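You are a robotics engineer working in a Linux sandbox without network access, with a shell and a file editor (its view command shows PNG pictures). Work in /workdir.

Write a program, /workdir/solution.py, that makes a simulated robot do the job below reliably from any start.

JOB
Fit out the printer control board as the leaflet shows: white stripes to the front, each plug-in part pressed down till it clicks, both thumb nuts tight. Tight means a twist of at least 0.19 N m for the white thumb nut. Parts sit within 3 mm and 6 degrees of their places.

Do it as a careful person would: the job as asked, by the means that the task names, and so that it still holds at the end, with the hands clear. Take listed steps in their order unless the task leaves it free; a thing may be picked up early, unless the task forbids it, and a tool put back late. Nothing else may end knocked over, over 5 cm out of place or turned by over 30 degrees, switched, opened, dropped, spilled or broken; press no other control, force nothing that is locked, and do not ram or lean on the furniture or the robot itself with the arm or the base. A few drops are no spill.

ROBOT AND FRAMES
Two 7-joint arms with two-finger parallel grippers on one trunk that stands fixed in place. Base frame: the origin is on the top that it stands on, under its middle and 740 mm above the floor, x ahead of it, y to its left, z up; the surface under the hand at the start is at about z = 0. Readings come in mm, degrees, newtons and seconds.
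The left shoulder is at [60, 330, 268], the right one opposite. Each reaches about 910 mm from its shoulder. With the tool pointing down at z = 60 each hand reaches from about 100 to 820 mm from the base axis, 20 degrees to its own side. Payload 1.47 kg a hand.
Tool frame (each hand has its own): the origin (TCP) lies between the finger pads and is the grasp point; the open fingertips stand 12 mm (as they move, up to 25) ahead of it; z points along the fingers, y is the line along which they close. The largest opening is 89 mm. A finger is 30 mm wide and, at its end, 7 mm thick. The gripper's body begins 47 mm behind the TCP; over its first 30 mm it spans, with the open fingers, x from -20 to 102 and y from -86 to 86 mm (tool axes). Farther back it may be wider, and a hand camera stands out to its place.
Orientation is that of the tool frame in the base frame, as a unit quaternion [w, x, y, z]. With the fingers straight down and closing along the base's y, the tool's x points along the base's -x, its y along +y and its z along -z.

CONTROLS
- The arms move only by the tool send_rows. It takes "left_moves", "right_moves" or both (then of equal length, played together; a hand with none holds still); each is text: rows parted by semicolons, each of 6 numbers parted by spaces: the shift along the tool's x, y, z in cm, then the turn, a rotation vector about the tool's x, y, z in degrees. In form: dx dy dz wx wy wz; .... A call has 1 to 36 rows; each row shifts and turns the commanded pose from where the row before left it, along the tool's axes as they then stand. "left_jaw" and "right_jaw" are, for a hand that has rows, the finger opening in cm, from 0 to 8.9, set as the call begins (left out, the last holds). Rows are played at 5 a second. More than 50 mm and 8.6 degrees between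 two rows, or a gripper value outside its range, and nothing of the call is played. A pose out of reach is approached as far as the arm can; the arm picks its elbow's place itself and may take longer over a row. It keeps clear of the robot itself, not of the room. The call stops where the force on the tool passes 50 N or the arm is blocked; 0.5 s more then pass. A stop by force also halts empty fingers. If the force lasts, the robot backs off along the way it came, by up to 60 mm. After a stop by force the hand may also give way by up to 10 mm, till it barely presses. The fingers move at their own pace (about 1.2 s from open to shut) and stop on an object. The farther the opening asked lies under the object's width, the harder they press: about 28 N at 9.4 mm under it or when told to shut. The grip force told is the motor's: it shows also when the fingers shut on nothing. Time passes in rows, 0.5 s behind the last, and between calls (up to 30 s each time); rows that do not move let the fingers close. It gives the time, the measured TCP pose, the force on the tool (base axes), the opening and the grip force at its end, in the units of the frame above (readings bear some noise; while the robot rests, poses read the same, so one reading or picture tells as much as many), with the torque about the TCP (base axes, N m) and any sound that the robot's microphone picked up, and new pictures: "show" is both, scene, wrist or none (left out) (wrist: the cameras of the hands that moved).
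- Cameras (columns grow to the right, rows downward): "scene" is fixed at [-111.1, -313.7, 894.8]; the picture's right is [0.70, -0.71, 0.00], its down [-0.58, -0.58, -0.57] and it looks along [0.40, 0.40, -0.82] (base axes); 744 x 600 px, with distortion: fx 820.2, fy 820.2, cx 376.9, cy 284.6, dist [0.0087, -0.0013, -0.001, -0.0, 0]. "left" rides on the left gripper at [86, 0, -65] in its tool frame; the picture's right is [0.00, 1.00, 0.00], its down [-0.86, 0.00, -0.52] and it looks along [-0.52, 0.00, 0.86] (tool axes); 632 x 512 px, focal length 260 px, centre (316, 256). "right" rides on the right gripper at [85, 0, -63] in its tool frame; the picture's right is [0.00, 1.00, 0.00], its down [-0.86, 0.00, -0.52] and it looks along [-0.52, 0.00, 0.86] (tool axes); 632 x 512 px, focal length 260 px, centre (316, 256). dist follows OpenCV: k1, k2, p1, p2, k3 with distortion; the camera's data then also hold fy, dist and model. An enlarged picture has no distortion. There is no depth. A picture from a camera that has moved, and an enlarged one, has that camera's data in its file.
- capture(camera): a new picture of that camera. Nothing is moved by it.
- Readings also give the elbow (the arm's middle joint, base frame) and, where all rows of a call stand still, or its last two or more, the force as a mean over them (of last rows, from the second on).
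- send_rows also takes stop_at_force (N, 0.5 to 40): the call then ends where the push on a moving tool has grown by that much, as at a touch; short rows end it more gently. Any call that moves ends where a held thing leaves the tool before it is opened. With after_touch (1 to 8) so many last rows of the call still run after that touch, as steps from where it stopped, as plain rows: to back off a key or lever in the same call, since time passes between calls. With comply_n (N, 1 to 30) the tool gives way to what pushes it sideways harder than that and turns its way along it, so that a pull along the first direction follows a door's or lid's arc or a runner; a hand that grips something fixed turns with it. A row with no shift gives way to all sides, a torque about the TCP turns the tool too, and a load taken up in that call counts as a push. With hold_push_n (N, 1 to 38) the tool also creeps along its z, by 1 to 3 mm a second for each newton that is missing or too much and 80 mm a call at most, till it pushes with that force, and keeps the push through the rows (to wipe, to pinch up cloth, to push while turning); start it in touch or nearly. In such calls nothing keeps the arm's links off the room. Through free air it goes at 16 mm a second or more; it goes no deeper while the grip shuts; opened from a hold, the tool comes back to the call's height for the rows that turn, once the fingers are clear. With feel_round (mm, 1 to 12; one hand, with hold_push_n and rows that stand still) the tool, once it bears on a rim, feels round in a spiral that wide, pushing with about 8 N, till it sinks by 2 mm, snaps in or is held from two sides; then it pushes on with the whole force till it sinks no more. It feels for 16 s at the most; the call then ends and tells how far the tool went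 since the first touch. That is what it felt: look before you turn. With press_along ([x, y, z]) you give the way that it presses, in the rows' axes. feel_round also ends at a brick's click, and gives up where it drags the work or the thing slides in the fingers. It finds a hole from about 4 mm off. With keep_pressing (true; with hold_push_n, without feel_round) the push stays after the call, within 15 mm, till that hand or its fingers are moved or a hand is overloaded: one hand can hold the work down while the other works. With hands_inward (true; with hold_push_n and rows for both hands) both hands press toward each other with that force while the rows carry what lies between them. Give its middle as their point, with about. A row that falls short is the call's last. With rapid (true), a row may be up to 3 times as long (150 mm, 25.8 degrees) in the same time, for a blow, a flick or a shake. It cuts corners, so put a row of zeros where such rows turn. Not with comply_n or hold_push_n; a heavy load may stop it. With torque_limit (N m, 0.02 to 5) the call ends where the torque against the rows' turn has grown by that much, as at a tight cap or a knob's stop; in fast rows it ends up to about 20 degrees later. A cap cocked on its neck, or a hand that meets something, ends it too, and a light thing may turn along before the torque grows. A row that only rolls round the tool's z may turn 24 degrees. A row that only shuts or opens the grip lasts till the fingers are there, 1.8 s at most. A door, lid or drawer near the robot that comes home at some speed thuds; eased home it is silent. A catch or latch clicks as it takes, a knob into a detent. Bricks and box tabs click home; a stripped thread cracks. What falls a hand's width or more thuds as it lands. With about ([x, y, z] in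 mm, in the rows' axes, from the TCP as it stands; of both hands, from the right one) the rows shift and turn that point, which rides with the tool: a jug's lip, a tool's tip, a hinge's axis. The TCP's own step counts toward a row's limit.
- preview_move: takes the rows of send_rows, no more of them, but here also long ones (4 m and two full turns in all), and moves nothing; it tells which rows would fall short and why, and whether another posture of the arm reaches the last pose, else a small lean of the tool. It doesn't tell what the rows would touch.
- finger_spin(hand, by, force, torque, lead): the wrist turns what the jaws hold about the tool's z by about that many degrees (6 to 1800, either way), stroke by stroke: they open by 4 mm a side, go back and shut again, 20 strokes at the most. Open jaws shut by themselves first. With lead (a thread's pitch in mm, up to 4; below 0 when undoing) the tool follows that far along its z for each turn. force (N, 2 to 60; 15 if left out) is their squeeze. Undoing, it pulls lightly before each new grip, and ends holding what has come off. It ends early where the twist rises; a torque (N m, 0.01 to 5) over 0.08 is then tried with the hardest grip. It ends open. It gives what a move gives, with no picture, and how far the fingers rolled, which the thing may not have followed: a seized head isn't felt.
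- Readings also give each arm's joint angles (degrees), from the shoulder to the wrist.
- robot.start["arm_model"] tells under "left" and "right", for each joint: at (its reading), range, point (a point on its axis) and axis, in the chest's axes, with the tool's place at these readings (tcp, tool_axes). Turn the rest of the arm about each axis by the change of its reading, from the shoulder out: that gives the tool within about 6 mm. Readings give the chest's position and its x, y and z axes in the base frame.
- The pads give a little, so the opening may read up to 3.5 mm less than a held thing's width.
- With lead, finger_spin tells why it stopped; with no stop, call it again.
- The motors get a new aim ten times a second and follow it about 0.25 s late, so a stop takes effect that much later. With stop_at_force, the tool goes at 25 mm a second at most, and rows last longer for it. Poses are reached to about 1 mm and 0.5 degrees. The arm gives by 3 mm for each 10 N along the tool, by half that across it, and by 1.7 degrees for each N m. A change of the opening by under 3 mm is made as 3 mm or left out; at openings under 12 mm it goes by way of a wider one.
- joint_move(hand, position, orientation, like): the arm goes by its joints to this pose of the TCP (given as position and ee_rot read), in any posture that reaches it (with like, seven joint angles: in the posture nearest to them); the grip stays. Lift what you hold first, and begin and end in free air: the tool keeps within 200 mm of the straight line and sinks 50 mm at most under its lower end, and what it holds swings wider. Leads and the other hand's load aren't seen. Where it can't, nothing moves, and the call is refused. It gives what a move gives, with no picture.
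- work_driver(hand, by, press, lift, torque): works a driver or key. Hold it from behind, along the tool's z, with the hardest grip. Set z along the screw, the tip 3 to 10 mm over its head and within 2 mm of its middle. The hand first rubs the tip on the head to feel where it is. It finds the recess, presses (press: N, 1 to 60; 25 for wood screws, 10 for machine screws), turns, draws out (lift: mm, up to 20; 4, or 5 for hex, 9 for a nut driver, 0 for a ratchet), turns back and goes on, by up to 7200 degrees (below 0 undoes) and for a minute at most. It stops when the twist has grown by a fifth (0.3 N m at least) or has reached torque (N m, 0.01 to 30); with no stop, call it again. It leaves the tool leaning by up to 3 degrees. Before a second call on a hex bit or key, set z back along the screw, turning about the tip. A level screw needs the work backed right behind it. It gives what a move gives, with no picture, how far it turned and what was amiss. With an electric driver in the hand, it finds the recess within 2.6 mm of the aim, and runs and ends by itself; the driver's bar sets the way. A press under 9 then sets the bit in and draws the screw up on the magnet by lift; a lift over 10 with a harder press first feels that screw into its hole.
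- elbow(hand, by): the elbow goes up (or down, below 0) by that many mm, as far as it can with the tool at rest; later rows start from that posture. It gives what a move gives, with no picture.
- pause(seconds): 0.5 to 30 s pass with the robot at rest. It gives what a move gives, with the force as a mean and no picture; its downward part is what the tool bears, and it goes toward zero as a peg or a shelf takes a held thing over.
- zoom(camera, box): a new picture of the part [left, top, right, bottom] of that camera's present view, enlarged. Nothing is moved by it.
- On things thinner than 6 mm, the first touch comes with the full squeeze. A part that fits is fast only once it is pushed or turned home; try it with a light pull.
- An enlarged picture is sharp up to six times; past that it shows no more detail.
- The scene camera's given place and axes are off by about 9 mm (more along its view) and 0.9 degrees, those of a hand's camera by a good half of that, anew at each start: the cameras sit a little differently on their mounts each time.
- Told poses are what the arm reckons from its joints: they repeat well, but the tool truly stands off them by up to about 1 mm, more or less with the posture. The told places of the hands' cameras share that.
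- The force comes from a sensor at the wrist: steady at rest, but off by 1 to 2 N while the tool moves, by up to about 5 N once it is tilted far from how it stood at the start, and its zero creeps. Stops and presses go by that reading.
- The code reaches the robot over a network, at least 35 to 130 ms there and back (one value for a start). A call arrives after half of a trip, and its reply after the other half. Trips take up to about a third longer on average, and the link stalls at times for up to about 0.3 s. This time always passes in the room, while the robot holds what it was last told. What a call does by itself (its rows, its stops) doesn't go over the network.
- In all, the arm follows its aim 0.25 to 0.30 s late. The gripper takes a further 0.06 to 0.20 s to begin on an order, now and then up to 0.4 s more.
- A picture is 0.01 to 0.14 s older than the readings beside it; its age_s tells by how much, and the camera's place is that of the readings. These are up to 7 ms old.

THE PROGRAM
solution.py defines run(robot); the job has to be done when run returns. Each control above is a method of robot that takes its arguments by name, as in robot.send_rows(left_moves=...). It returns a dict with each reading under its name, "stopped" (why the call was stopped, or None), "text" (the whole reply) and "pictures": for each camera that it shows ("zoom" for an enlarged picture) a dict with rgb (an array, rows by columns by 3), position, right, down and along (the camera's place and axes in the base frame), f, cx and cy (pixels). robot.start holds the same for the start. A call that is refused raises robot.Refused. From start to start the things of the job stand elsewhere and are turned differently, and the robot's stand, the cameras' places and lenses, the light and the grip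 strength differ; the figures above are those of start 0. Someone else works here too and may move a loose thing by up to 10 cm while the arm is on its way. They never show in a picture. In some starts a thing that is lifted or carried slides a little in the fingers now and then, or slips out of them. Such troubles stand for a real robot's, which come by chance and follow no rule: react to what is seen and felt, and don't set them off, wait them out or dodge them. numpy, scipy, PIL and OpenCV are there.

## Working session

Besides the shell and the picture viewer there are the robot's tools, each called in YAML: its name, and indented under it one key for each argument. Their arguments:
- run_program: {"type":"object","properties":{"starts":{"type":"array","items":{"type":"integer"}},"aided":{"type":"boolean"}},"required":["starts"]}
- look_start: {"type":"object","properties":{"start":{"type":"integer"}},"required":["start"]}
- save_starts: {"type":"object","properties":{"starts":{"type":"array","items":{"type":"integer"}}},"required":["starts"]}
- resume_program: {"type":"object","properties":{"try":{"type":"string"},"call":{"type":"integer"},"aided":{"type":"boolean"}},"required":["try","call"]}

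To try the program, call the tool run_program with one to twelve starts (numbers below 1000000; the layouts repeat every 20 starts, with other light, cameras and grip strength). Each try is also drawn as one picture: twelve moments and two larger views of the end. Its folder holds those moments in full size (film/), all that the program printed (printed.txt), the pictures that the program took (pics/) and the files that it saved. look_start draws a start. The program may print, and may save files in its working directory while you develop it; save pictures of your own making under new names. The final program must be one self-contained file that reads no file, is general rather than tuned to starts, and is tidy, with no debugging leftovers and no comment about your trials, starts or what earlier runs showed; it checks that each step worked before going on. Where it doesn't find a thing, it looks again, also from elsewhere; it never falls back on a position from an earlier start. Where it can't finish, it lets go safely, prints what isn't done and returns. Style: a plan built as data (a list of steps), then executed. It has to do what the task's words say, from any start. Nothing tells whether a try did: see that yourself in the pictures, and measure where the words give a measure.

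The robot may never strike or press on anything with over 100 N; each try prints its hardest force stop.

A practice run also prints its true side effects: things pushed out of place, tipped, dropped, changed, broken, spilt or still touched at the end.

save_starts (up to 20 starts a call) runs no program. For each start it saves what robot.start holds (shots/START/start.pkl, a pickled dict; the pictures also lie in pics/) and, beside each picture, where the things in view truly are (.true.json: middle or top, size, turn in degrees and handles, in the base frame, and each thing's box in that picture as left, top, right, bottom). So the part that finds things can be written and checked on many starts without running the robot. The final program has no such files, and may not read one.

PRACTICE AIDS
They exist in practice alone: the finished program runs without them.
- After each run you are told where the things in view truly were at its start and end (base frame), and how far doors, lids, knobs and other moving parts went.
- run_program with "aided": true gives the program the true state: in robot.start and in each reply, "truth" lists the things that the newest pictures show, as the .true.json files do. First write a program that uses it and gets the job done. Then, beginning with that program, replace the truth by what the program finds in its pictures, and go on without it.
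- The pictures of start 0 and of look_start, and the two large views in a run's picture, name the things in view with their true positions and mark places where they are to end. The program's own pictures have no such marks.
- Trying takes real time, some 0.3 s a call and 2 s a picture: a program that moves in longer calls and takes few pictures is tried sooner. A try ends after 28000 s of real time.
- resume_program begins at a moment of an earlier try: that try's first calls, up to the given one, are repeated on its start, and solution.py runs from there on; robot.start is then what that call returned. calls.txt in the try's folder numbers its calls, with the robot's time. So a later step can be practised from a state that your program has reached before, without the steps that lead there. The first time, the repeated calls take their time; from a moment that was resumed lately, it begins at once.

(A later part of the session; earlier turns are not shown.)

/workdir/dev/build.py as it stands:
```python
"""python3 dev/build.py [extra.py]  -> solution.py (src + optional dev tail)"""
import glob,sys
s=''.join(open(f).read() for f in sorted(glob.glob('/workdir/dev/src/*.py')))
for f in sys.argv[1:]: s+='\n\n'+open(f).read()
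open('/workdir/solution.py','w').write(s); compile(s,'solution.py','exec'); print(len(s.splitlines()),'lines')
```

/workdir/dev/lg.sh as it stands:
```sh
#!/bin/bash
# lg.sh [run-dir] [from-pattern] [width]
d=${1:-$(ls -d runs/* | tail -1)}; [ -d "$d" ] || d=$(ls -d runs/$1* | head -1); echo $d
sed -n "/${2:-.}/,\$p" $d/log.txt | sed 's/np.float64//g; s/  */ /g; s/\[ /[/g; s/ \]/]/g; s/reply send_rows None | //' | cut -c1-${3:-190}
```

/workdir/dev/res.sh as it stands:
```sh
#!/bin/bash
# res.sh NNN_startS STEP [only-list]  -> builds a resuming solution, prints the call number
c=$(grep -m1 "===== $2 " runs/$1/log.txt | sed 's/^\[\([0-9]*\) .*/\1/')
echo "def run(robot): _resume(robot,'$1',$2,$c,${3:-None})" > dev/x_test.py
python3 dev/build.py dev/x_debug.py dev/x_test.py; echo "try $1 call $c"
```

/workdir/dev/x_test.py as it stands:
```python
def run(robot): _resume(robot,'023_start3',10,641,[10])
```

resume_program:
  try: "023_start3"
  call: 641

```text
start 3: the program ran to its end; ended at 982 s after 48 calls; force stops 0; side effects: none; picture: runs/024_start3/film.png
truly, at the start (base frame, mm): orange fan bridge middle [476.0, 60.0, 8.0], turned -79.0 degrees; green motor driver middle [252.0, 32.0, 7.0], turned -168.0 degrees; green motor driver middle [498.0, 280.0, 7.0], turned 67.0 degrees; green motor driver middle [249.0, 246.0, 7.0], turned 155.0 degrees; purple motor driver middle [389.0, 167.0, 7.0], turned 15.0 degrees; purple motor driver middle [459.0, -148.0, 7.0], turned 95.0 degrees; blue radio module middle [122.0, 41.0, 7.0], turned 9.0 degrees; red fuse middle [271.0, 107.0, 3.0], turned 94.0 degrees; blue fuse middle [500.0, -97.0, 3.0], turned 104.0 degrees; wide terminal block middle [176.0, 16.0, 6.0], turned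 -78.0 degrees; narrow terminal block middle [519.0, -318.0, 6.0], turned -140.0 degrees; white thumb nut middle [387.0, -180.0, 8.0], turned -54.0 degrees; white thumb nut middle [381.0, -289.0, 8.0], turned -84.0 degrees; teal filament spool middle [365.0, 335.0, 84.0], turned 0.0 degrees; leaflet middle [630.0, -6.0, 133.0], turned -89.0 degrees; white plug holder middle [290.0, -220.0, 5.0], turned -90.0 degrees
truly, at the end (base frame, mm): orange fan bridge middle [375.0, -20.0, 54.0], turned -90.0 degrees; green motor driver middle [375.0, 36.0, 27.0], turned -90.0 degrees; green motor driver middle [375.0, 8.0, 27.0], turned -90.0 degrees; purple motor driver middle [375.0, -48.0, 27.0], turned -90.0 degrees; blue radio module middle [328.0, -80.0, 23.0], turned -90.0 degrees; red fuse middle [328.0, 43.0, 24.0], turned 90.0 degrees; blue fuse middle [328.0, 13.0, 25.0], turned 90.0 degrees; wide terminal block middle [328.0, -17.0, 25.0], turned -90.0 degrees; narrow terminal block middle [328.0, -44.0, 25.0], turned -90.0 degrees; white thumb nut middle [387.0, -180.0, 8.0], turned -54.0 degrees; white thumb nut middle [381.0, -289.0, 8.0], turned -84.0 degrees; teal filament spool middle [365.0, 335.0, 84.0], turned 0.0 degrees; black thumb nut middle [290.0, -538.0, 64.0], turned -90.0 degrees; small white gear middle [331.0, -600.0, 67.0], turned 0.0 degrees; big white gear middle [290.0, -600.0, 69.0], turned -90.0 degrees; clogged drive shaft middle [305.0, -430.0, 39.0], turned -90.0 degrees
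ok
```

```bash
cd /workdir && dev/lg.sh 024 . 170; dev/res.sh 023_start2 2 "[2,3,4]"
```

```text
runs/024_start3
[641 0s] ===== 10 fan bridge cpu 1 real 355
[647 916s] rec 001 1 [476. 59.] -> fan bridge [476.8 58.9 7.4] up[0. 0. 1.] q0.85
[651 920s] rec 002 2 [477. 59.] -> fan bridge [476.3 59.4 7.4] up[-0. -0. 1.] q0.82
[651 920s] drag left [476.25 59.38 7.4] [-48. 83.14 0.] [0. 0. -1.]
[655 935s] reply send_rows stopped in row 9 (left hand): the force on the tool changed by as much as was asked; the commanded pose now lies on the row's line, as far alon
[656 936s] on it [0.85 -0.48 -0.06] [-1.4 0.7 4.5]
[657 942s] dragged [-46.75 82.62 -0.16] [0.6 -2.3 4.3]
[662 948s] rec 003 1 [430. 142.] -> fan bridge [440.6 124. 7.4] up[0. 0. 1.] q0.86
[667 954s] rec 004 2 [441. 124.] -> fan bridge [439.7 123.5 7.4] up[0. 0. 1.] q0.85
[667 954s] pick left [0. 0. 30.81 0. 180. 0.] [39.8 154.8] 6
[670 959s] closed 40.0 [-0.4 0. 0.8] [0.28 0.02 0.21 0.09 -0.07 0.09]
[673 961s] load 005 [0.53 0. -0.61 0. 0.17 -0.] [-0.19 0.19 -0.] 0.74
[679 968s] load 006 [0.06 -0. -0.04 0. 0.1 0.] [-0. 0.04 -0.] [0.19 0.33 0.52] 0.84
[680 969s] above [0.35 0.13 19.36 0.06 0.1 0.28]
[681 971s] in? [-0.19 -0.22 14.36 -0.02 0.02 0.28] [0.1 -0.1 -0.3]
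[684 975s] pressed [-1.2 0.5 4.7]
[685 975s] left at [-0.26 -0.03 -0.34 -0.02 0.18 0.28] [-0.5 -0.2 0.5]
[688 979s] in place 007 [-0.46 -0.19 -0.67 -0.84 -0.03 -0.09] [(0.62, 9425)]
[688 979s] ===== 11 thumb nut cpu 12 real 398
2171 lines
try 023_start2 call 352
```

resume_program:
  try: "023_start2"
  call: 352

```text
start 2: the program ran to its end; ended at 1994 s after 889 calls; force stops 0; side effects: none; picture: runs/025_start2/film.png
truly, at the start (base frame, mm): orange fan bridge middle [425.0, -70.0, 8.0], turned -90.0 degrees; green motor driver middle [462.0, 207.0, 7.0], turned 148.0 degrees; green motor driver middle [164.0, 40.0, 7.0], turned 7.0 degrees; green motor driver middle [373.0, -41.0, 7.0], turned 85.0 degrees; purple motor driver middle [262.0, 148.0, 7.0], turned 103.0 degrees; purple motor driver middle [260.0, 53.0, 7.0], turned 116.0 degrees; blue radio module middle [388.0, 119.0, 7.0], turned -52.0 degrees; red fuse middle [179.0, -300.0, 3.0], turned -83.0 degrees; blue fuse middle [377.0, -141.0, 3.0], turned 58.0 degrees; wide terminal block middle [159.0, -115.0, 6.0], turned -164.0 degrees; narrow terminal block middle [223.0, -154.0, 6.0], turned 27.0 degrees; white thumb nut middle [413.0, -209.0, 8.0], turned 45.0 degrees; white thumb nut middle [359.0, -362.0, 8.0], turned 81.0 degrees; leaflet middle [584.0, -70.0, 133.0], turned -90.0 degrees; white plug holder middle [240.0, -270.0, 5.0], turned -90.0 degrees; teal filament spool middle [315.0, 285.0, 84.0], turned 0.0 degrees
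truly, at the end (base frame, mm): orange fan bridge middle [425.0, -70.0, 8.0], turned -90.0 degrees; green motor driver middle [471.0, -14.0, 7.0], turned -67.0 degrees; green motor driver middle [325.0, -14.0, 27.0], turned -90.0 degrees; green motor driver middle [325.0, -42.0, 27.0], turned -90.0 degrees; purple motor driver middle [262.0, 148.0, 7.0], turned 103.0 degrees; purple motor driver middle [260.0, 53.0, 7.0], turned 116.0 degrees; blue radio module middle [388.0, 119.0, 7.0], turned -52.0 degrees; red fuse middle [179.0, -300.0, 3.0], turned -83.0 degrees; blue fuse middle [377.0, -141.0, 3.0], turned 58.0 degrees; wide terminal block middle [159.0, -115.0, 6.0], turned -164.0 degrees; narrow terminal block middle [223.0, -154.0, 6.0], turned 27.0 degrees; white thumb nut middle [413.0, -209.0, 8.0], turned 45.0 degrees; white thumb nut middle [359.0, -362.0, 8.0], turned 81.0 degrees; leaflet middle [584.0, -70.0, 133.0], turned -90.0 degrees; teal filament spool middle [315.0, 285.0, 84.0], turned 0.0 degrees; grey spool chock middle [315.0, 285.0, 11.0], turned -90.0 degrees
stopped
```

```bash
cd /workdir && dev/lg.sh 025 . 150 | grep -v "twins\|changed by as\|stopped in row"
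```

```text
runs/025_start2
[352 0s] ===== 2 green driver cpu 2 real 180
[359 545s] rec 001 1 [425. -70.] -> fan bridge [424.6 -68.8 7.4] up[-0. 0. 1.] q0.80
[360 545s] rec 002 1 [504. -9.] -> red fuse [519.5 -6.6 4.5] up[0.04 0.99 -0.16] q0.11
[361 545s] rec 003 1 [461. -32.] -> green driver [462.2 -31.4 7.3] up[-0.98 0. -0.2] q0.81
[369 561s] rec 004 1 [504. -9.] -> red fuse [510.2 -22.4 2.6] up[0. 1. -0.] q0.02
[370 561s] rec 005 2 [425. -69.] -> fan bridge [425. -69.7 7.4] up[-0. 0. 1.] q0.81
[371 561s] rec 006 2 [462. -31.] -> green driver [462.6 -32.2 7.3] up[-0.98 0. -0.2] q0.78
[371 561s] drag left [462.59 -32.18 7.28] [4.17 23.64 0.] [0.35 0.35 -0.87]
[377 579s] on it [0.3 -1.43 -2.05] [-2.2 0.2 6.7]
[378 581s] dragged [3.9 23.87 -4.95] [-2.4 1.1 1.5]
[385 591s] rec 007 1 [466. -8.] -> narrow terminal block [467.2 -22.9 6.2] up[-0. 1. 0.] q0.42
[389 596s] rec 008 1 [504. -9.] -> red fuse [522.2 -7.3 2.6] up[-0. 1. 0.] q0.18
[390 596s] rec 009 3 [425. -70.] -> fan bridge [424.7 -69.1 7.4] up[-0. 0. 1.] q0.79
[391 596s] rec 010 1 [466. -8.] -> green driver [465.1 -21. 8.2] up[-0.96 0.11 -0.25] q0.23
[396 606s] rec 011 1 [504. -9.] -> red fuse [501.1 5.6 9.5] up[-1. 0. 0.] q0.01
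[397 606s] rec 012 1 [466. -8.] -> wide terminal block [462.7 -26. 13.4] up[0.16 0.06 -0.99] q0.32
[398 606s] rec 013 3 [425. -69.] -> fan bridge [423.7 -69.6 7.4] up[0. 0. 1.] q0.81
[398 606s] drag left [466.49 -8.31 7.28] [-21.88 124.09 0.] [0.35 0.35 -0.87]
[410 632s] rec 014 1 [466. -8.] -> wide terminal block [457.7 -19. 11.] up[-1. 0. 0.] q0.44
[414 638s] rec 015 1 [504. -9.] -> red fuse [522. -7.4 2.6] up[0. 1. 0.] q0.14
[415 638s] rec 016 1 [466. -8.] -> wide terminal block [458.1 -19. 11.] up[1. 0. -0.] q0.49
[416 638s] rec 017 3 [424. -70.] -> fan bridge [424.7 -69.1 7.4] up[0. 0. 1.] q0.79
[420 644s] rec 018 1 [220. -154.] -> narrow terminal block [222.5 -153.7 6.] up[1. -0. -0.] q0.89
[421 644s] rec 019 1 [159. -115.] -> wide terminal block [158.9 -114.8 6.2] up[-0. 1. 0.] q0.98
[427 655s] rec 020 2 [223. -154.] -> narrow terminal block [223.1 -153.8 6.] up[1. 0. -0.] q0.83
[428 655s] rec 021 2 [159. -115.] -> wide terminal block [159.6 -114.8 6.2] up[-0. 1. 0.] q0.95
[433 666s] rec 022 3 [223. -154.] -> narrow terminal block [223.1 -154.4 6.] up[1. -0. 0.] q0.86
[434 666s] rec 023 3 [160. -115.] -> wide terminal block [159.8 -115.3 6.2] up[-0. 1. 0.] q0.91
[439 678s] rec 024 3 [223. -154.] -> narrow terminal block [223.1 -154.4 6.] up[1. -0. 0.] q0.87
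[440 678s] rec 025 3 [160. -115.] -> wide terminal block [159.2 -115.7 6.2] up[0. 1. -0.] q0.83
[444 690s] rec 026 3 [223. -154.] -> narrow terminal block [222.3 -153.8 6.] up[1. -0. 0.] q0.90
[445 690s] rec 027 3 [159. -116.] -> wide terminal block [158.4 -115.3 6.2] up[0. 1. 0.] q0.82
[449 700s] rec 028 3 [222. -154.] -> narrow terminal block [221.6 -153.5 6.] up[1. -0. -0.] q0.92
[450 700s] rec 029 3 [158. -115.] -> wide terminal block [157.8 -114.6 6.2] up[0. 1. -0.] q0.82
[455 713s] rec 030 3 [222. -153.] -> narrow terminal block [222.3 -154. 6.] up[1. -0. -0.] q0.93
[456 713s] rec 031 3 [158. -115.] -> wide terminal block [158.7 -115. 6.2] up[-0. 1. 0.] q0.93
[457 713s] rec 032 1 [-88. -220.] -> fan bridge [-224.3 -203.8 21.] up[0. 0.98 -0.21] q0.00
[462 726s] rec 033 3 [222. -154.] -> narrow terminal block [222.1 -154.6 6.] up[1. -0. 0.] q0.86
[463 726s] rec 034 3 [159. -115.] -> wide terminal block [158.5 -115.7 6.2] up[0. 1. -0.] q0.97
[468 738s] rec 035 3 [222. -155.] -> narrow terminal block [222.5 -153.9 6.] up[1. -0. 0.] q0.81
[469 738s] rec 036 3 [158. -116.] -> wide terminal block [158.7 -115.1 6.2] up[0. 1. 0.] q0.96
[474 751s] rec 037 3 [223. -154.] -> narrow terminal block [222.3 -153.8 6.] up[1. 0. 0.] q0.79
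[475 751s] rec 038 3 [159. -115.] -> wide terminal block [158.4 -115.1 6.2] up[0. 1. 0.] q0.96
[479 764s] rec 039 2 [458. -19.] -> green driver [463.6 -30.2 7.3] up[-0.98 0. -0.2] q0.66
[480 764s] rec 040 1 [534. -238.] -> fan bridge [527. -163.8 7.4] up[-0. 0. -1.] q0.33
[481 764s] rec 041 1 [488. 77.] -> thumb nut [504.9 71.8 13.7] up[0.48 0.84 0.25] q0.28
[482 764s] rec 042 1 [495. -240.] -> radio module [504.8 -231. 12.6] up[0.01 0.88 -0.48] q0.17
[486 772s] rec 043 1 [504. -9.] -> red fuse [510.5 7.5 2.6] up[-0. 1. 0.] q0.19
[487 772s] rec 044 3 [425. -69.] -> fan bridge [425.1 -70. 7.4] up[0. 0. 1.] q0.80
[488 772s] rec 045 3 [464. -30.] -> green driver [465.2 -29.2 7.3] up[-0.98 0. -0.2] q0.74
[492 779s] rec 046 1 [504. -9.] -> red fuse [502.5 4.3 9.5] up[-1. -0. 0.] q0.02
[493 779s] rec 047 3 [425. -70.] -> fan bridge [425.4 -69.9 7.4] up[0. -0. 1.] q0.79
[494 779s] rec 048 3 [465. -29.] -> green driver [465.4 -29.2 7.3] up[-0.98 -0. -0.2] q0.74
[494 779s] drag left [465.45 -29.22 7.28] [3.13 17.73 0.] [0.35 0.35 -0.87]
[500 798s] on it [0.24 -1.49 -1.65] [-1.8 -0.2 6.2]
[501 800s] dragged [2.84 17.91 -5.25] [-2.7 0.7 1.5]
[507 807s] rec 049 1 [468. -11.] -> green driver [466.6 -27.9 7.3] up[-0.98 0. -0.2] q0.66
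[508 807s] rec 050 1 [489. 80.] -> thumb nut [502.1 73.6 14.3] up[0.46 0.88 -0.11] q0.24
[512 812s] rec 051 1 [504. -9.] -> red fuse [510.2 7.1 2.6] up[-0. 1. -0.] q0.15
[513 812s] rec 052 3 [425. -70.] -> fan bridge [425.3 -70.1 7.4] up[-0. 0. 1.] q0.81
[514 812s] rec 053 2 [467. -28.] -> green driver [466.1 -28.2 7.3] up[-0.98 0. -0.2] q0.65
[518 818s] rec 054 1 [504. -9.] -> red fuse [508.7 -21. 2.6] up[0. 1. 0.] q0.00
[519 818s] rec 055 3 [425. -70.] -> fan bridge [425.6 -69.9 7.4] up[0. -0. 1.] q0.80
[520 818s] rec 056 3 [466. -28.] -> green driver [466.4 -28. 7.3] up[-0.98 0. -0.2] q0.73
[520 818s] drag left [466.4 -27.96 7.28] [2.08 11.82 0.] [0.18 -0.18 -0.97]
[525 835s] on it [0.54 -1.37 -1.56] [-0.6 -0.1 4.3]
[526 836s] dragged [2.44 9.53 -1.96] [-1. -1.7 4.8]
[532 843s] rec 057 1 [469. -18.] -> green driver [466.3 -28.7 7.3] up[-0.98 -0. -0.2] q0.65
[533 843s] rec 058 1 [489. 70.] -> thumb nut [506. 67.8 8.8] up[-0.09 0.08 -0.99] q0.18
[537 849s] rec 059 1 [504. -9.] -> red fuse [509.5 7.5 4.3] up[-0.16 0.99 0.06] q0.13
[538 849s] rec 060 3 [426. -70.] -> fan bridge [425.9 -70.6 7.4] up[-0. 0. 1.] q0.80
[539 849s] rec 061 2 [466. -29.] -> green driver [466.9 -28.3 7.3] up[-0.98 0. -0.2] q0.66
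[543 856s] rec 062 1 [504. -9.] -> red fuse [508.4 -21.2 2.6] up[-0. 1. 0.] q0.01
[544 856s] rec 063 3 [426. -71.] -> fan bridge [425.7 -70.2 7.4] up[-0. 0. 1.] q0.80
[545 856s] rec 064 3 [467. -28.] -> green driver [466.6 -28. 7.3] up[-0.98 -0. -0.2] q0.72
[545 856s] drag left [466.65 -28.03 7.28] [-3.13 17.73 0.] [0.18 -0.18 -0.97]
[550 873s] on it [-0.02 -0.6 -1.36] [-0.9 -0.1 3.]
[551 875s] dragged [-3.22 17.8 -3.46] [-0.4 0.2 -0.1]
[557 882s] rec 065 1 [463. -10.] -> narrow terminal block [461.9 -22.9 11.7] up[0. 0.05 -1.] q0.85
[558 882s] rec 066 1 [500. -100.] -> plug holder [553.1 -75.2 5.3] up[-0. 0. 1.] q0.31
[559 882s] rec 067 1 [488. 49.] -> thumb nut [504.3 45.9 8.7] up[0.11 -0.05 -0.99] q0.19
[560 882s] rec 068 1 [488. 73.] -> thumb nut [500.9 69. 14.6] up[0.57 0.81 -0.15] q0.19
[564 888s] rec 069 2 [462. -23.] -> green driver [466.2 -27.6 7.3] up[-0.98 0. -0.2] q0.70
[565 888s] rec 070 1 [534. -239.] -> fan bridge [528.5 -172.4 7.4] up[0. -0. -1.] q0.33
[566 888s] rec 071 1 [496. -240.] -> thumb nut [507. -237. 10.4] up[-0.14 0.21 -0.97] q0.18
[570 895s] rec 072 1 [504. -9.] -> red fuse [510.2 6.9 2.6] up[0. 1. -0.] q0.13
[571 895s] rec 073 3 [426. -70.] -> fan bridge [425.3 -70.3 7.4] up[-0. 0. 1.] q0.79
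[572 895s] rec 074 3 [466. -28.] -> green driver [466.4 -27.8 7.3] up[-0.98 0. -0.2] q0.71
[576 902s] rec 075 1 [504. -9.] -> red fuse [500.4 0.9 9.5] up[-1. -0. -0.] q0.00
[577 902s] rec 076 3 [425. -70.] -> fan bridge [425.5 -70. 7.4] up[0. -0. 1.] q0.81
[578 902s] rec 077 3 [466. -28.] -> green driver [466.5 -27.5 7.3] up[-0.98 -0. -0.2] q0.74
[578 902s] drag left [466.45 -27.48 7.28] [2.08 11.82 0.] [0.35 0.35 -0.87]
[584 920s] on it [0.44 -1.32 -1.95] [-2.2 -0.1 5.9]
[585 921s] dragged [2.84 8.78 -1.15] [-2.1 -1.5 6.9]
[591 928s] rec 078 1 [469. -19.] -> green driver [467.1 -26.4 7.3] up[-0.98 -0. -0.2] q0.64
[592 928s] rec 079 1 [490. 72.] -> thumb nut [504.8 67.8 14.5] up[0.36 0.92 -0.12] q0.21
[593 928s] rec 080 1 [490. 98.] -> thumb nut [502. 89.5 14.5] up[0.58 0.81 -0.12] q0.14
[597 934s] rec 081 1 [504. -9.] -> red fuse [509.9 6.3 2.6] up[0. 1. 0.] q0.19
[598 934s] rec 082 3 [425. -70.] -> fan bridge [425.2 -70.8 7.4] up[-0. 0. 1.] q0.79
[599 934s] rec 083 2 [467. -26.] -> green driver [466.4 -27.5 7.3] up[-0.98 -0. -0.2] q0.64
[599 934s] rec 084 1 [467. -26.] -> green driver [466.4 -27.5 7.3] up[-0.98 -0. -0.2] q0.67
[603 943s] rec 085 1 [504. -9.] -> red fuse [502.1 5. 9.5] up[-1. 0. 0.] q0.02
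[604 943s] rec 086 3 [425. -71.] -> fan bridge [425.5 -69.6 7.4] up[-0. 0. 1.] q0.81
[605 943s] rec 087 2 [466. -28.] -> green driver [466.8 -26.3 7.3] up[-0.98 -0. -0.2] q0.75
[605 943s] drag left [466.76 -26.34 7.28] [2.08 11.82 0.] [0.35 0.35 -0.87]
[611 961s] on it [0.33 -1.27 -2.05] [-2.2 -0.5 6.1]
[612 962s] dragged [2.83 10.03 -1.25] [-1.9 -0.8 6.3]
[618 969s] rec 088 1 [470. -16.] -> green driver [465.9 -25.8 7.3] up[-0.98 0. -0.2] q0.66
[619 969s] rec 089 1 [488. 76.] -> thumb nut [505.4 73.2 13.9] up[0.53 0.82 0.23] q0.28
[620 969s] rec 090 1 [488. 100.] -> thumb nut [500.4 90.4 13.9] up[0.55 0.82 0.14] q0.08
[620 969s] TROUBLE no good hold of a green driver was to be had
[625 977s] rec 091 1 [504. -9.] -> red fuse [509.6 7.1 2.6] up[-0. 1. 0.] q0.13
[626 977s] rec 092 3 [426. -70.] -> fan bridge [425. -69.9 7.4] up[-0. 0. 1.] q0.81
[627 977s] rec 093 2 [466. -26.] -> green driver [466.1 -25.7 7.3] up[-0.98 0. -0.2] q0.70
[631 984s] rec 094 1 [504. -9.] -> red fuse [508.7 -21. 2.6] up[0. 1. 0.] q0.00
[632 984s] rec 095 3 [425. -70.] -> fan bridge [425.8 -69.9 7.4] up[0. 0. 1.] q0.83
[633 984s] rec 096 3 [466. -26.] -> green driver [467. -25.6 7.3] up[-0.98 0. -0.2] q0.71
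[633 984s] drag left [467.01 -25.57 7.28] [-3.13 17.73 0.] [0.18 -0.18 -0.97]
[638 1002s] on it [0.42 -0.66 -1.46] [-1. 0.1 3.4]
[639 1003s] dragged [-3.28 18.14 -2.76] [-0.5 0.1 -0.1]
[645 1010s] rec 097 1 [464. -7.] -> narrow terminal block [462.2 -19.4 11.7] up[0. 0.05 -1.] q0.82
[646 1010s] rec 098 1 [497. -96.] -> plug holder [552.8 -75.8 5.3] up[0. 0. 1.] q0.22
[647 1010s] rec 099 1 [488. 101.] -> thumb nut [502. 93.4 14.7] up[0.65 0.75 -0.14] q0.12
[648 1010s] rec 100 1 [488. 60.] -> thumb nut [505. 57.2 7.4] up[-0. -0. -1.] q0.22
[649 1010s] rec 101 1 [488. 73.] -> thumb nut [503.1 66. 13.5] up[0.5 0.87 -0.] q0.13
[653 1019s] rec 102 2 [462. -19.] -> green driver [466.6 -25.5 7.3] up[-0.98 0. -0.2] q0.65
[654 1019s] rec 103 1 [535. -240.] -> fan bridge [528.7 -172.7 7.4] up[0. -0. -1.] q0.34
[655 1019s] rec 104 1 [489. -249.] -> thumb nut [496.8 -237.8 14.5] up[0.69 0.72 -0.11] q0.19
[656 1019s] rec 105 1 [497. -272.] -> thumb nut [507.8 -269. 14.] up[0.67 0.74 -0.03] q0.08
[657 1019s] rec 106 1 [497. -239.] -> radio module [503.6 -228.7 13.6] up[-0.03 -0.9 -0.43] q0.16
[661 1029s] rec 107 1 [504. -9.] -> red fuse [509.7 6.8 3.3] up[-0.02 0.99 0.15] q0.17
[662 1029s] rec 108 3 [426. -70.] -> fan bridge [425.1 -70.4 7.4] up[0. 0. 1.] q0.82
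[663 1029s] rec 109 3 [467. -26.] -> green driver [466.4 -25.9 7.3] up[-0.98 0. -0.2] q0.67
[667 1035s] rec 110 1 [504. -9.] -> red fuse [507.6 -22.5 2.6] up[0. 1. -0.] q0.01
[668 1035s] rec 111 3 [425. -70.] -> fan bridge [425. -70.6 7.4] up[-0. 0. 1.] q0.79
[669 1035s] rec 112 3 [466. -26.] -> green driver [466.4 -26.5 7.3] up[-0.98 0. -0.2] q0.75
[669 1035s] drag left [466.36 -26.53 7.28] [2.08 11.82 0.] [0.35 0.35 -0.87]
[675 1054s] on it [0.73 -1.38 -2.05] [-2.2 -0.1 6.3]
[676 1055s] dragged [2.73 8.02 -0.65] [-2.1 -2.1 7.3]
[682 1062s] rec 113 1 [469. -19.] -> green driver [467.3 -24.5 7.3] up[-0.98 0. -0.2] q0.64
[683 1062s] rec 114 1 [489. 72.] -> thumb nut [505.1 68. 13.8] up[0.51 0.83 0.24] q0.29
[687 1068s] rec 115 1 [504. -9.] -> red fuse [509.4 6.4 2.6] up[-0. 1. 0.] q0.13
[688 1068s] rec 116 3 [425. -71.] -> fan bridge [424.6 -70.5 7.4] up[-0. 0. 1.] q0.80
[689 1068s] rec 117 2 [467. -24.] -> green driver [466.8 -24.6 7.3] up[-0.98 0. -0.2] q0.65
[689 1068s] rec 118 1 [467. -24.] -> green driver [466.8 -24.6 7.3] up[-0.98 0. -0.2] q0.69
[693 1076s] rec 119 1 [504. -9.] -> red fuse [508.1 -21.6 2.6] up[-0. 1. 0.] q0.01
[694 1076s] rec 120 3 [425. -70.] -> fan bridge [425.3 -70.9 7.4] up[-0. 0. 1.] q0.81
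[695 1076s] rec 121 2 [467. -25.] -> green driver [467.4 -25. 7.3] up[-0.98 -0. -0.2] q0.76
[695 1076s] drag left [467.4 -25.03 7.28] [-4.17 23.64 0.] [0.18 -0.18 -0.97]
[700 1094s] on it [0.33 -0.51 -1.26] [-0.3 -0.4 3.1]
[701 1096s] dragged [-4.77 24.29 -3.56] [-0.6 0.2 0.]
[707 1103s] rec 122 1 [463. -20.] -> green driver [467.3 -24.4 7.3] up[-0.98 0. -0.2] q0.67
[711 1107s] rec 123 1 [504. -9.] -> red fuse [509.9 7.1 2.6] up[0. 1. 0.] q0.14
[712 1107s] rec 124 3 [425. -71.] -> fan bridge [425. -70. 7.4] up[-0. 0. 1.] q0.82
[713 1107s] rec 125 2 [467. -24.] -> green driver [467.1 -23.8 7.3] up[-0.98 0. -0.2] q0.68
[717 1114s] rec 126 1 [504. -9.] -> red fuse [508.8 -21. 2.6] up[0. 1. 0.] q0.00
[718 1114s] rec 127 3 [425. -70.] -> fan bridge [424.7 -70.3 7.4] up[0. 0. 1.] q0.84
[719 1114s] rec 128 3 [467. -24.] -> green driver [466.6 -24.2 7.3] up[-0.98 0. -0.2] q0.73
[719 1114s] drag left [466.63 -24.15 7.28] [-4.17 23.64 0.] [0.18 -0.18 -0.97]
[724 1132s] on it [0.2 -0.28 -1.36] [-1.7 -0.8 3.5]
[725 1134s] dragged [-4. 23.72 -2.76] [-0.7 -0.1 0.2]
[731 1141s] rec 129 1 [463. -0.] -> wide terminal block [461.7 -16.3 11.7] up[-0. 0.05 -1.] q0.31
[732 1141s] rec 130 1 [466. -21.] -> green driver [468. -24.3 7.3] up[-0.98 0. -0.2] q0.68
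[736 1147s] rec 131 1 [504. -9.] -> red fuse [510.4 4.2 4.3] up[0.13 0.98 0.16] q0.25
[737 1147s] rec 132 3 [425. -70.] -> fan bridge [425.1 -70.3 7.4] up[-0. 0. 1.] q0.81
[738 1147s] rec 133 1 [463. -0.] -> green driver [462.6 -0.4 7.3] up[-0.98 0. -0.2] q0.00
[739 1147s] rec 134 2 [468. -24.] -> green driver [467.4 -24. 7.3] up[-0.98 0. -0.2] q0.67
[743 1156s] rec 135 1 [504. -9.] -> red fuse [508.9 -20.9 2.6] up[0. 1. -0.] q0.01
[744 1156s] rec 136 1 [463. -0.] -> green driver [462.6 -0.4 7.3] up[-0.98 0. -0.2] q0.00
[745 1156s] rec 137 3 [425. -70.] -> fan bridge [425.1 -70.3 7.4] up[-0. 0. 1.] q0.85
[746 1156s] rec 138 3 [467. -24.] -> green driver [467.3 -24. 7.3] up[-0.98 -0. -0.2] q0.72
[746 1156s] drag left [462.63 -0.43 7.28] [-21.88 124.09 0.] [0.18 0.18 -0.97]
[756 1181s] rec 139 1 [463. -0.] -> green driver [462.6 -0.4 7.3] up[-0.98 0. -0.2] q0.00
[760 1185s] rec 140 1 [504. -9.] -> red fuse [510. 4.6 4.8] up[0.2 0.97 0.14] q0.22
[761 1185s] rec 141 3 [425. -70.] -> fan bridge [425. -69.9 7.4] up[0. -0. 1.] q0.83
[762 1185s] rec 142 3 [467. -24.] -> green driver [467.3 -23.6 7.3] up[-0.98 0. -0.2] q0.73
[763 1185s] rec 143 1 [489. 63.] -> thumb nut [504.8 59.6 9.4] up[0.14 -0.11 -0.98] q0.18
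[767 1193s] rec 144 1 [504. -9.] -> red fuse [510. 6.5 2.6] up[-0. 1. -0.] q0.16
[768 1193s] rec 145 3 [425. -70.] -> fan bridge [425. -70.2 7.4] up[-0. 0. 1.] q0.82
< truncated lines 181-207 >
...rec 168 3 [466. -22.] -> green driver [466.3 -20.8 7.3] up[-0.98 0. -0.2] q0.84
[827 1274s] rec 169 1 [540. -34.] -> plug holder [587.9 -76.9 5.3] up[-0. -0. 1.] q0.18
[832 1286s] rec 170 1 [504. -9.] -> red fuse [507.6 -22.4 2.6] up[-0. 1. 0.] q0.02
[833 1286s] rec 171 3 [425. -70.] -> fan bridge [424.8 -70.4 7.9] up[-0. 0.02 1.] q0.83
[834 1286s] rec 172 3 [466. -21.] -> green driver [466.6 -22.6 7.3] up[-0.98 0. -0.2] q0.76
[834 1286s] drag left [466.62 -22.63 7.28] [-3.13 17.73 0.] [0.18 -0.18 -0.97]
[839 1305s] on it [0.01 -0.31 -1.36] [-0.6 -0.2 3.6]
[840 1306s] dragged [-3.09 18.29 -2.36] [-0.6 0.1 0.]
[847 1316s] rec 173 1 [464. -4.] -> green driver [466.3 -20.9 7.3] up[-0.98 -0. -0.2] q0.85
[848 1316s] rec 174 1 [510. -28.] -> plug holder [555.6 -76.5 5.3] up[-0. -0. 1.] q0.13
[849 1316s] rec 175 1 [488. -135.] -> thumb nut [499.6 -139.6 8.9] up[0.09 -0.16 0.98] q0.12
[853 1323s] rec 176 1 [504. -9.] -> red fuse [521.7 -6.2 4.4] up[0.19 0.98 0.03] q0.15
[854 1323s] rec 177 3 [425. -70.] -> fan bridge [424.7 -68.9 7.4] up[-0. 0. 1.] q0.82
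[855 1323s] rec 178 2 [466. -21.] -> green driver [466.6 -21.2 7.3] up[-0.98 0. -0.2] q0.83
[856 1323s] rec 179 1 [529. -45.] -> plug holder [586. -77.7 5.3] up[0. 0. 1.] q0.20
[862 1337s] rec 180 1 [504. -9.] -> red fuse [508. -19. 4.6] up[-0.15 0.99 -0.07] q0.10
[863 1337s] rec 181 3 [425. -69.] -> fan bridge [424.9 -70.9 7.4] up[-0. 0. 1.] q0.83
[864 1337s] rec 182 3 [467. -21.] -> green driver [466.8 -23. 7.3] up[-0.98 -0. -0.2] q0.73
[864 1337s] drag left [466.76 -22.99 7.28] [-4.17 23.64 0.] [0.18 -0.18 -0.97]
[869 1354s] on it [0.07 -1.14 -1.66] [-0.8 -0.4 5.]
[870 1356s] dragged [-4.63 23.96 -5.66] [-0.7 0.1 0.4]
[877 1366s] rec 183 1 [462. 1.] -> narrow terminal block [465.7 -15.4 6.2] up[0. 1. 0.] q0.53
[878 1366s] rec 184 1 [506. -31.] -> plug holder [554.3 -77. 5.3] up[-0. -0. 1.] q0.14
[879 1366s] rec 185 1 [489. -141.] -> radio module [506.7 -139.4 10.6] up[-0.77 -0. -0.64] q0.07
[880 1366s] rec 186 1 [500. 142.] -> thumb nut [503.8 129.7 13.7] up[0.48 0.85 0.21] q0.38
[884 1373s] rec 187 2 [466. -15.] -> green driver [465.9 -20.3 7.3] up[-0.98 0. -0.2] q0.83
[885 1373s] rec 188 1 [507. -45.] -> plug holder [558.8 -37.2 5.3] up[0. -0. 1.] q0.18
[886 1373s] rec 189 1 [501. 142.] -> plug holder [508.4 73.8 6.4] up[0. 0.04 1.] q0.16
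[890 1379s] rec 190 1 [504. -9.] -> red fuse [520.9 -6.2 4.9] up[0.18 0.98 -0.07] q0.16
[891 1379s] rec 191 3 [425. -71.] -> fan bridge [424.7 -68.9 7.4] up[-0. 0. 1.] q0.79
[892 1379s] rec 192 3 [466. -20.] -> green driver [466.7 -20.7 7.3] up[-0.98 0. -0.2] q0.79
[893 1379s] rec 193 1 [515. -48.] -> plug holder [564. -77.6 5.3] up[0. 0. 1.] q0.07
[899 1393s] rec 194 1 [504. -9.] -> red fuse [503.3 9.4 2.6] up[-0. 1. 0.] q0.05
[900 1393s] rec 195 3 [425. -69.] -> fan bridge [424.8 -70.3 7.4] up[0. 0. 1.] q0.83
[901 1393s] rec 196 3 [467. -21.] -> green driver [466.9 -22.1 7.3] up[-0.98 0. -0.2] q0.77
[901 1393s] drag left [466.86 -22.14 7.28] [-3.13 17.73 0.] [0.18 -0.18 -0.97]
[906 1410s] on it [0.77 -0.99 -1.66] [-1.1 -0.5 5.1]
[907 1412s] dragged [-3.53 17.41 -4.56] [-0.4 0. 0.5]
[914 1421s] rec 197 1 [463. -5.] -> green driver [466.4 -20.4 7.3] up[-0.98 -0. -0.2] q0.80
[915 1421s] rec 198 1 [509. -48.] -> plug holder [561.6 -77.2 5.3] up[-0. -0. 1.] q0.11
[916 1421s] rec 199 1 [488. 62.] -> thumb nut [504.8 66. 13.7] up[0.49 0.82 0.28] q0.23
[920 1427s] rec 200 1 [504. -9.] -> red fuse [521.3 -5.4 2.6] up[0. 1. 0.] q0.17
[921 1427s] rec 201 3 [425. -70.] -> fan bridge [423.9 -68.9 7.4] up[-0. -0. 1.] q0.77
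[922 1427s] rec 202 2 [466. -20.] -> green driver [466. -20.3 7.3] up[-0.98 0. -0.2] q0.81
[923 1427s] rec 203 1 [532. -47.] -> plug holder [586.3 -77.3 5.3] up[0. 0. 1.] q0.20
[929 1441s] rec 204 1 [504. -9.] -> red fuse [507.8 -21.8 2.6] up[-0. 1. -0.] q0.02
[930 1441s] rec 205 3 [424. -69.] -> fan bridge [425.2 -70.5 7.4] up[0. 0. 1.] q0.85
[931 1441s] rec 206 3 [466. -20.] -> green driver [467.4 -22. 7.3] up[-0.98 0. -0.2] q0.76
[931 1441s] drag left [467.37 -22.01 7.28] [-3.13 17.73 0.] [0.18 -0.18 -0.97]
[936 1458s] on it [0.76 -0.82 -1.56] [-1.1 -0.5 5.]
[937 1460s] dragged [-2.54 17.78 -5.06] [-0.6 -0.1 0.]
[944 1469s] rec 207 1 [465. -4.] -> green driver [466.5 -20. 7.3] up[-0.98 0. -0.2] q0.82
[945 1469s] rec 208 1 [508. -57.] -> plug holder [567.7 -64.4 5.3] up[0. -0. 1.] q0.13
[949 1473s] rec 209 1 [504. -9.] -> red fuse [521.8 -6.3 4.4] up[0.18 0.98 0.04] q0.12
[950 1473s] rec 210 3 [425. -70.] -> fan bridge [424.9 -69.2 7.4] up[-0. 0. 1.] q0.79
[951 1473s] rec 211 2 [466. -20.] -> green driver [467.2 -20.5 7.3] up[-0.98 0. -0.2] q0.80
[952 1473s] rec 212 1 [528. -45.] -> plug holder [584.5 -76.1 5.3] up[-0. -0. 1.] q0.20
[958 1488s] rec 213 1 [504. -9.] -> red fuse [500.3 5.1 9.5] up[-1. 0. -0.] q0.05
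[959 1488s] rec 214 3 [425. -69.] -> fan bridge [426.2 -69.8 7.4] up[-0. 0. 1.] q0.83
[960 1488s] rec 215 3 [467. -20.] -> green driver [468.4 -21. 7.3] up[-0.98 -0. -0.2] q0.74
[960 1488s] drag left [468.39 -21.03 7.28] [-3.13 17.73 0.] [0.35 0.35 -0.87]
[966 1506s] on it [0.3 -0.78 -1.85] [-2.5 -0.1 5.3]
[967 1507s] dragged [-1.7 16.12 -2.35] [-1.3 -0.6 4.4]
[974 1517s] rec 216 1 [467. -5.] -> green driver [467.4 -18.7 7.3] up[-0.98 0. -0.2] q0.83
[975 1517s] rec 217 1 [525. -43.] -> plug holder [580.2 -79.4 5.3] up[0. 0. 1.] q0.23
[976 1517s] rec 218 1 [488. 56.] -> thumb nut [503.7 59.9 8.9] up[-0.07 -0.12 -0.99] q0.12
[980 1523s] rec 219 1 [504. -9.] -> red fuse [521.4 -6.1 3.1] up[-0. 0.99 0.17] q0.21
[981 1523s] rec 220 3 [426. -70.] -> fan bridge [424.3 -69.2 7.4] up[-0. 0. 1.] q0.77
[982 1523s] rec 221 2 [467. -19.] -> green driver [467.4 -18.6 7.3] up[-0.98 -0. -0.2] q0.82
[983 1523s] rec 222 1 [531. -51.] -> plug holder [588.3 -80.4 5.3] up[0. -0. 1.] q0.20
[988 1534s] rec 223 1 [504. -9.] -> red fuse [503.1 7.6 4.8] up[-0.22 0.97 0.05] q0.13
[989 1534s] rec 224 3 [424. -69.] -> fan bridge [425.3 -70.3 7.4] up[-0. 0. 1.] q0.85
[990 1534s] rec 225 3 [467. -19.] -> green driver [468.5 -19.6 7.3] up[-0.98 0. -0.2] q0.79
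[990 1534s] drag left [468.47 -19.56 7.28] [-21.88 124.09 0.] [0.18 -0.18 -0.97]
[995 1551s] on it [0.16 -1.07 -1.26] [-0.6 -0.4 3.4]
[996 1558s] dragged [-21.04 125.23 -0.86] [-0.7 0. 0.5]
[1003 1569s] rec 226 1 [574. 136.] -> plug holder [569.6 74.2 5.3] up[0. -0. 1.] q0.12
[1004 1569s] rec 227 1 [464. -13.] -> green driver [467.5 -17.5 7.3] up[-0.98 -0. -0.2] q0.77
[1005 1569s] rec 228 1 [488. 26.] -> thumb nut [503.8 27.5 8.6] up[0.07 -0.13 0.99] q0.09
[1009 1576s] rec 229 1 [504. -9.] -> red fuse [520.8 -6.7 4.9] up[0.17 0.98 -0.08] q0.16
[1010 1576s] rec 230 3 [425. -70.] -> fan bridge [424.4 -68.7 7.4] up[0. -0. 1.] q0.82
[1011 1576s] rec 231 2 [468. -18.] -> green driver [467.5 -17.8 7.3] up[-0.98 0. -0.2] q0.79
[1012 1576s] rec 232 1 [527. -57.] -> plug holder [588.3 -79.5 5.3] up[0. -0. 1.] q0.19
[1018 1590s] rec 233 1 [504. -9.] -> red fuse [507.5 -22.4 2.6] up[0. 1. 0.] q0.02
[1019 1590s] rec 234 3 [424. -69.] -> fan bridge [425.1 -70.4 7.4] up[0. 0. 1.] q0.85
[1020 1590s] rec 235 3 [468. -18.] -> green driver [468.4 -19.5 7.3] up[-0.98 0. -0.2] q0.75
[1020 1590s] drag left [468.39 -19.49 7.28] [-21.88 124.09 0.] [0.18 -0.18 -0.97]
[1025 1608s] on it [-0.26 -0.54 -1.66] [-1. -0.1 3.9]
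[1026 1615s] dragged [-21.26 123.96 -4.46] [-0.7 0. 0.4]
[1033 1625s] rec 236 1 [580. 135.] -> plug holder [568.2 75.9 8.8] up[0.02 0.1 0.99] q0.16
[1034 1625s] rec 237 1 [465. -14.] -> green driver [468. -19.3 7.3] up[-0.98 0. -0.2] q0.74
[1038 1631s] rec 238 1 [504. -9.] -> red fuse [521.3 -5.6 3.4] up[0.04 0.99 0.16] q0.19
[1039 1631s] rec 239 3 [425. -70.] -> fan bridge [424.1 -68.9 7.4] up[-0. 0. 1.] q0.80
[1040 1631s] rec 240 2 [468. -19.] -> green driver [467.5 -17.9 7.3] up[-0.98 0. -0.2] q0.77
[1046 1642s] rec 241 1 [504. -9.] -> red fuse [507.9 -22. 2.6] up[-0. 1. 0.] q0.01
[1047 1642s] rec 242 3 [424. -69.] -> fan bridge [425.5 -70.2 7.4] up[-0. 0. 1.] q0.83
[1048 1642s] rec 243 3 [467. -18.] -> green driver [468.8 -19.2 7.3] up[-0.98 0. -0.2] q0.76
[1048 1642s] drag left [468.81 -19.21 7.28] [-21.88 124.09 0.] [0.18 -0.18 -0.97]
[1053 1660s] on it [1.03 -1.62 -1.66] [-1.1 -0.7 4.8]
[1054 1666s] dragged [-19.77 123.48 -5.76] [-0.7 -0.1 0.4]
[1061 1676s] rec 244 1 [573. 135.] -> plug holder [568.9 73. 5.3] up[0. -0. 1.] q0.15
[1061 1676s] TROUBLE no good hold of a green driver was to be had
[1066 1681s] rec 245 1 [575. 135.] -> plug holder [566.5 76.3 6.6] up[-0.01 -0.03 1.] q0.26
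[1067 1681s] rec 246 1 [398. 297.] -> plug holder [477.7 329.5 5.3] up[-0. -0. 1.] q0.06
[1068 1681s] rec 247 1 [346. 327.] -> radio module [328.5 322.1 7.2] up[0. -0. 1.] q0.05
[1069 1681s] rec 248 1 [464. -13.] -> green driver [467.9 -17.3 7.3] up[-0.98 -0. -0.2] q0.78
[1070 1681s] rec 249 1 [357. 321.] -> wide terminal block [346.8 323. 13.3] up[0.83 0.5 0.26] q0.25
[1071 1681s] rec 250 1 [336. 318.] -> wide terminal block [323.3 322.8 6.2] up[-0. -1. 0.] q0.03
[1072 1681s] rec 251 1 [322. 265.] -> red fuse [321.2 264. 9.5] up[-1. 0. 0.] q0.10
[1073 1681s] rec 252 1 [499. 128.] -> thumb nut [510.1 122.1 13.5] up[0.5 0.87 -0.] q0.05
[1073 1681s] drag right [467.86 -17.35 7.28] [-3.13 17.73 0.] [0.35 -0.35 -0.87]
[1078 1704s] on it [0.23 0.06 -1.85] [-1.3 -1.4 4.7]
[1079 1706s] dragged [-2.87 18.56 -3.45] [0. -0.3 0.4]
[1084 1711s] rec 253 1 [465. 1.] -> green driver [468.3 -18. 7.3] up[-0.98 0. -0.2] q0.82
[1085 1711s] rec 254 1 [526. -43.] -> plug holder [577.4 -78.9 5.3] up[0. 0. 1.] q0.20
[1085 1711s] drag right [468.27 -17.97 7.28] [-21.88 124.09 0.] [0.35 -0.35 -0.87]
[1091 1728s] on it [-0.28 0.68 -2.05] [-1.2 -1.5 4.5]
[1092 1735s] dragged [-21.28 125.08 -4.05] [-0.2 -0.6 0.6]
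[1100 1748s] rec 255 1 [590. 150.] -> plug holder [567.3 86.9 6.5] up[0.01 0.02 1.] q0.26
[1101 1748s] rec 256 1 [466. -15.] -> green driver [469.3 -18.9 9.1] up[-0.94 -0.07 -0.33] q0.65
[1102 1748s] rec 257 1 [488. 53.] -> thumb nut [506.5 49.3 8.8] up[-0.11 0.07 -0.99] q0.16
[1102 1748s] drag right [469.34 -18.88 9.11] [-20.84 118.18 0.] [0.35 -0.35 -0.87]
[1109 1768s] on it [-0.35 0.39 -5.28] [-0.4 -0.2 1.5]
[1110 1775s] dragged [-20.25 117.79 -5.88] [-0.7 -0.7 0.7]
[1117 1785s] rec 258 1 [586. 152.] -> plug holder [568.8 82.1 5.3] up[-0. -0. 1.] q0.13
[1118 1785s] rec 259 1 [500. 129.] -> thumb nut [515.3 127.3 13.5] up[0.5 0.87 0.] q0.41
[1122 1790s] rec 260 1 [586. 152.] -> plug holder [563.5 73.1 5.3] up[-0. 0. 1.] q0.14
[1129 1798s] rec 261 1 [494. -155.] -> red fuse [494.7 -161.6 9.5] up[-0. 0. -1.] q0.30
[1130 1798s] rec 262 1 [496. 54.] -> red fuse [501.6 46.2 6.8] up[-0.07 0.92 -0.4] q0.28
[1131 1798s] rec 263 1 [491. 333.] -> thumb nut [504.6 329.3 13.9] up[0.38 0.92 0.09] q0.29
[1132 1798s] rec 264 1 [557. 187.] -> thumb nut [559.3 178.3 7.4] up[0. 0. 1.] q0.05
[1133 1798s] rec 265 1 [626. 238.] -> thumb nut [630.7 229.7 14.9] up[0.64 0.74 -0.19] q0.08
[1134 1798s] rec 266 1 [649. 257.] -> thumb nut [648.7 240.4 14.2] up[0.34 0.94 -0.05] q0.13
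[1137 1809s] POSTURE [21.1 -1.6 17.3 116.2 3.8 64.7 -83.1] [32.88 -1.52 5.7 116.15 3.32 64.74 -82.67]
[1139 1809s] rec 267 1 [516. 152.] -> plug holder [510.3 81.3 5.3] up[0. 0. 1.] q0.17
[1140 1809s] rec 268 1 [467. -14.] -> green driver [469.2 -18.1 7.3] up[-0.98 -0. -0.2] q0.87
[1141 1809s] rec 269 1 [497. 132.] -> thumb nut [496.5 115. 14.] up[0.29 0.96 -0.02] q0.14
[1142 1809s] rec 270 1 [489. 68.] -> thumb nut [507. 73. 9.8] up[-0.18 -0.1 -0.98] q0.13
[1142 1809s] drag left [469.18 -18.08 7.28] [-21.88 124.09 0.] [0.26 -0. -0.97]
[1147 1826s] on it [0.45 -1.72 -1.56] [-1.3 -0.2 5.4]
[1148 1833s] dragged [-23.55 124.88 -4.36] [-1.3 -0.1 1.2]
[1155 1845s] rec 271 1 [577. 136.] -> plug holder [566.3 73.6 5.3] up[-0. 0. 1.] q0.13
[1156 1845s] rec 272 1 [464. -12.] -> green driver [467.8 -16.1 7.3] up[-0.98 0. -0.2] q0.78
[1156 1845s] drag left [467.83 -16.15 7.28] [-2.08 11.82 0.] [0.18 -0.18 -0.97]
[1164 1866s] on it [0.5 -0.79 -1.86] [-1.3 -0.6 5.2]
[1165 1867s] dragged [-2.2 12.01 -3.56] [-1.3 -0.1 3.1]
[1172 1876s] rec 273 1 [466. -4.] -> green driver [467.2 -16.3 7.3] up[-0.98 -0. -0.2] q0.82
[1173 1876s] rec 274 1 [510. -39.] -> plug holder [556.4 -38.8 5.3] up[0. -0. 1.] q0.20
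[1173 1876s] drag left [467.23 -16.35 7.28] [-2.08 11.82 0.] [0.18 -0.18 -0.97]
[1180 1893s] on it [0.6 -1.29 -1.56] [-1.1 -0.1 5.1]
[1181 1895s] dragged [-1.7 11.31 -3.16] [-1.1 -1. 3.3]
[1188 1903s] rec 275 1 [466. -5.] -> green driver [468.3 -16.2 7.3] up[-0.98 0. -0.2] q0.82
[1189 1903s] rec 276 1 [510. -52.] -> plug holder [569.3 -75.2 5.3] up[0. 0. 1.] q0.08
[1189 1903s] drag right [468.28 -16.16 7.28] [-21.88 124.09 0.] [0.18 0.18 -0.97]
[1195 1920s] on it [0.25 -0.01 -1.46] [-0.1 -1.5 3.5]
[1196 1926s] dragged [-21.35 123.69 -3.66] [-0.2 -0.4 0.4]
[1203 1937s] rec 277 1 [589. 150.] -> plug holder [559.7 134.5 5.3] up[0. -0. 1.] q0.37
[1204 1937s] rec 278 1 [488. 52.] -> thumb nut [502.4 48.2 14.7] up[0.32 0.94 -0.14] q0.19
[1208 1941s] rec 279 1 [588. 150.] -> plug holder [566.6 72.2 5.3] up[-0. 0. 1.] q0.13
[1209 1941s] rec 280 1 [488. 50.] -> thumb nut [501.8 46.6 15.3] up[0.58 0.75 -0.32] q0.24
[1216 1951s] rec 281 1 [630. 132.] -> plug holder [618.9 46.4 6.] up[-0. -0.02 1.] q0.13
[1217 1951s] rec 282 1 [504. 27.] -> fan bridge [585.1 4.9 7.4] up[0. -0. -1.] q0.06
[1218 1951s] rec 283 1 [500. 44.] -> red fuse [505. 31.8 4.3] up[0.17 0.99 0.04] q0.30
[1219 1951s] rec 284 1 [494. 124.] -> thumb nut [504.4 130.4 14.5] up[0.61 0.78 -0.11] q0.21
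[1220 1951s] rec 285 1 [492. 103.] -> thumb nut [508.8 98.1 7.4] up[0. -0. -1.] q0.10
[1225 1960s] rec 286 1 [509. 146.] -> plug holder [507.9 75.3 5.3] up[-0. -0. 1.] q0.10
[1226 1960s] rec 287 1 [468. -11.] -> green driver [470.3 -15.5 7.3] up[-0.98 0. -0.2] q0.88
[1227 1960s] rec 288 1 [582. 313.] -> thumb nut [581.3 326.6 13.5] up[0.5 0.87 0.] q0.14
[1228 1960s] rec 289 1 [563. 313.] -> thumb nut [583.2 323.9 8.6] up[-0.01 -0.14 0.99] q0.09
[1228 1960s] drag left [470.26 -15.48 7.28] [-21.88 124.09 0.] [0. 0. -1.]
[1233 1978s] on it [0.24 -0.82 -0.72] [-1.4 -1.3 3.6]
[1234 1985s] dragged [-20.56 124.48 -2.62] [-0.9 -0.1 0.2]
[1239 1990s] rec 290 1 [589. 150.] -> plug holder [562.8 80.1 8.4] up[0.04 -0.01 1.] q0.17
[1240 1990s] rec 291 1 [488. 59.] -> thumb nut [506.2 53.5 7.4] up[-0. -0. -1.] q0.15
[1240 1990s] TROUBLE no good hold of a green driver was to be had
[1241 1994s] CRASH r,i); fitter.persist(step.action,fitter,step.kind,sum(l[:2]==step[:2] for l in PLAN[i:]),step.place,attempts=4)
 ~~~~~~~~~~~~~~^^^^^^^^^^^^^^^^^^^^^^^^^^^^^^^^^^^^^^^^^^^^^^^^^^^^^^^^^^^^^^^^^^^^^^^^^^^^^^^^^^^^^^^^^^^
 File "solution.py", line 2047, in persist
 return action(*arguments)
 File "solution.py", line 1971, in plug
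 arm, seat = self.fetch(kind, count, shift(*place, SOCKET_TOP - kind.depth))
 ~~~~~~~~~~^^^^^^^^^^^^^^^^^^^^^^^^^^^^^^^^^^^^^^^^^^^^^^^^^^^^^
 File "solution.py", line 1904, in fetch
 raise Trouble(f"no good hold of a {kind.name} was to be had")
<run_path>.Trouble: no good hold of a green driver was to be had
```

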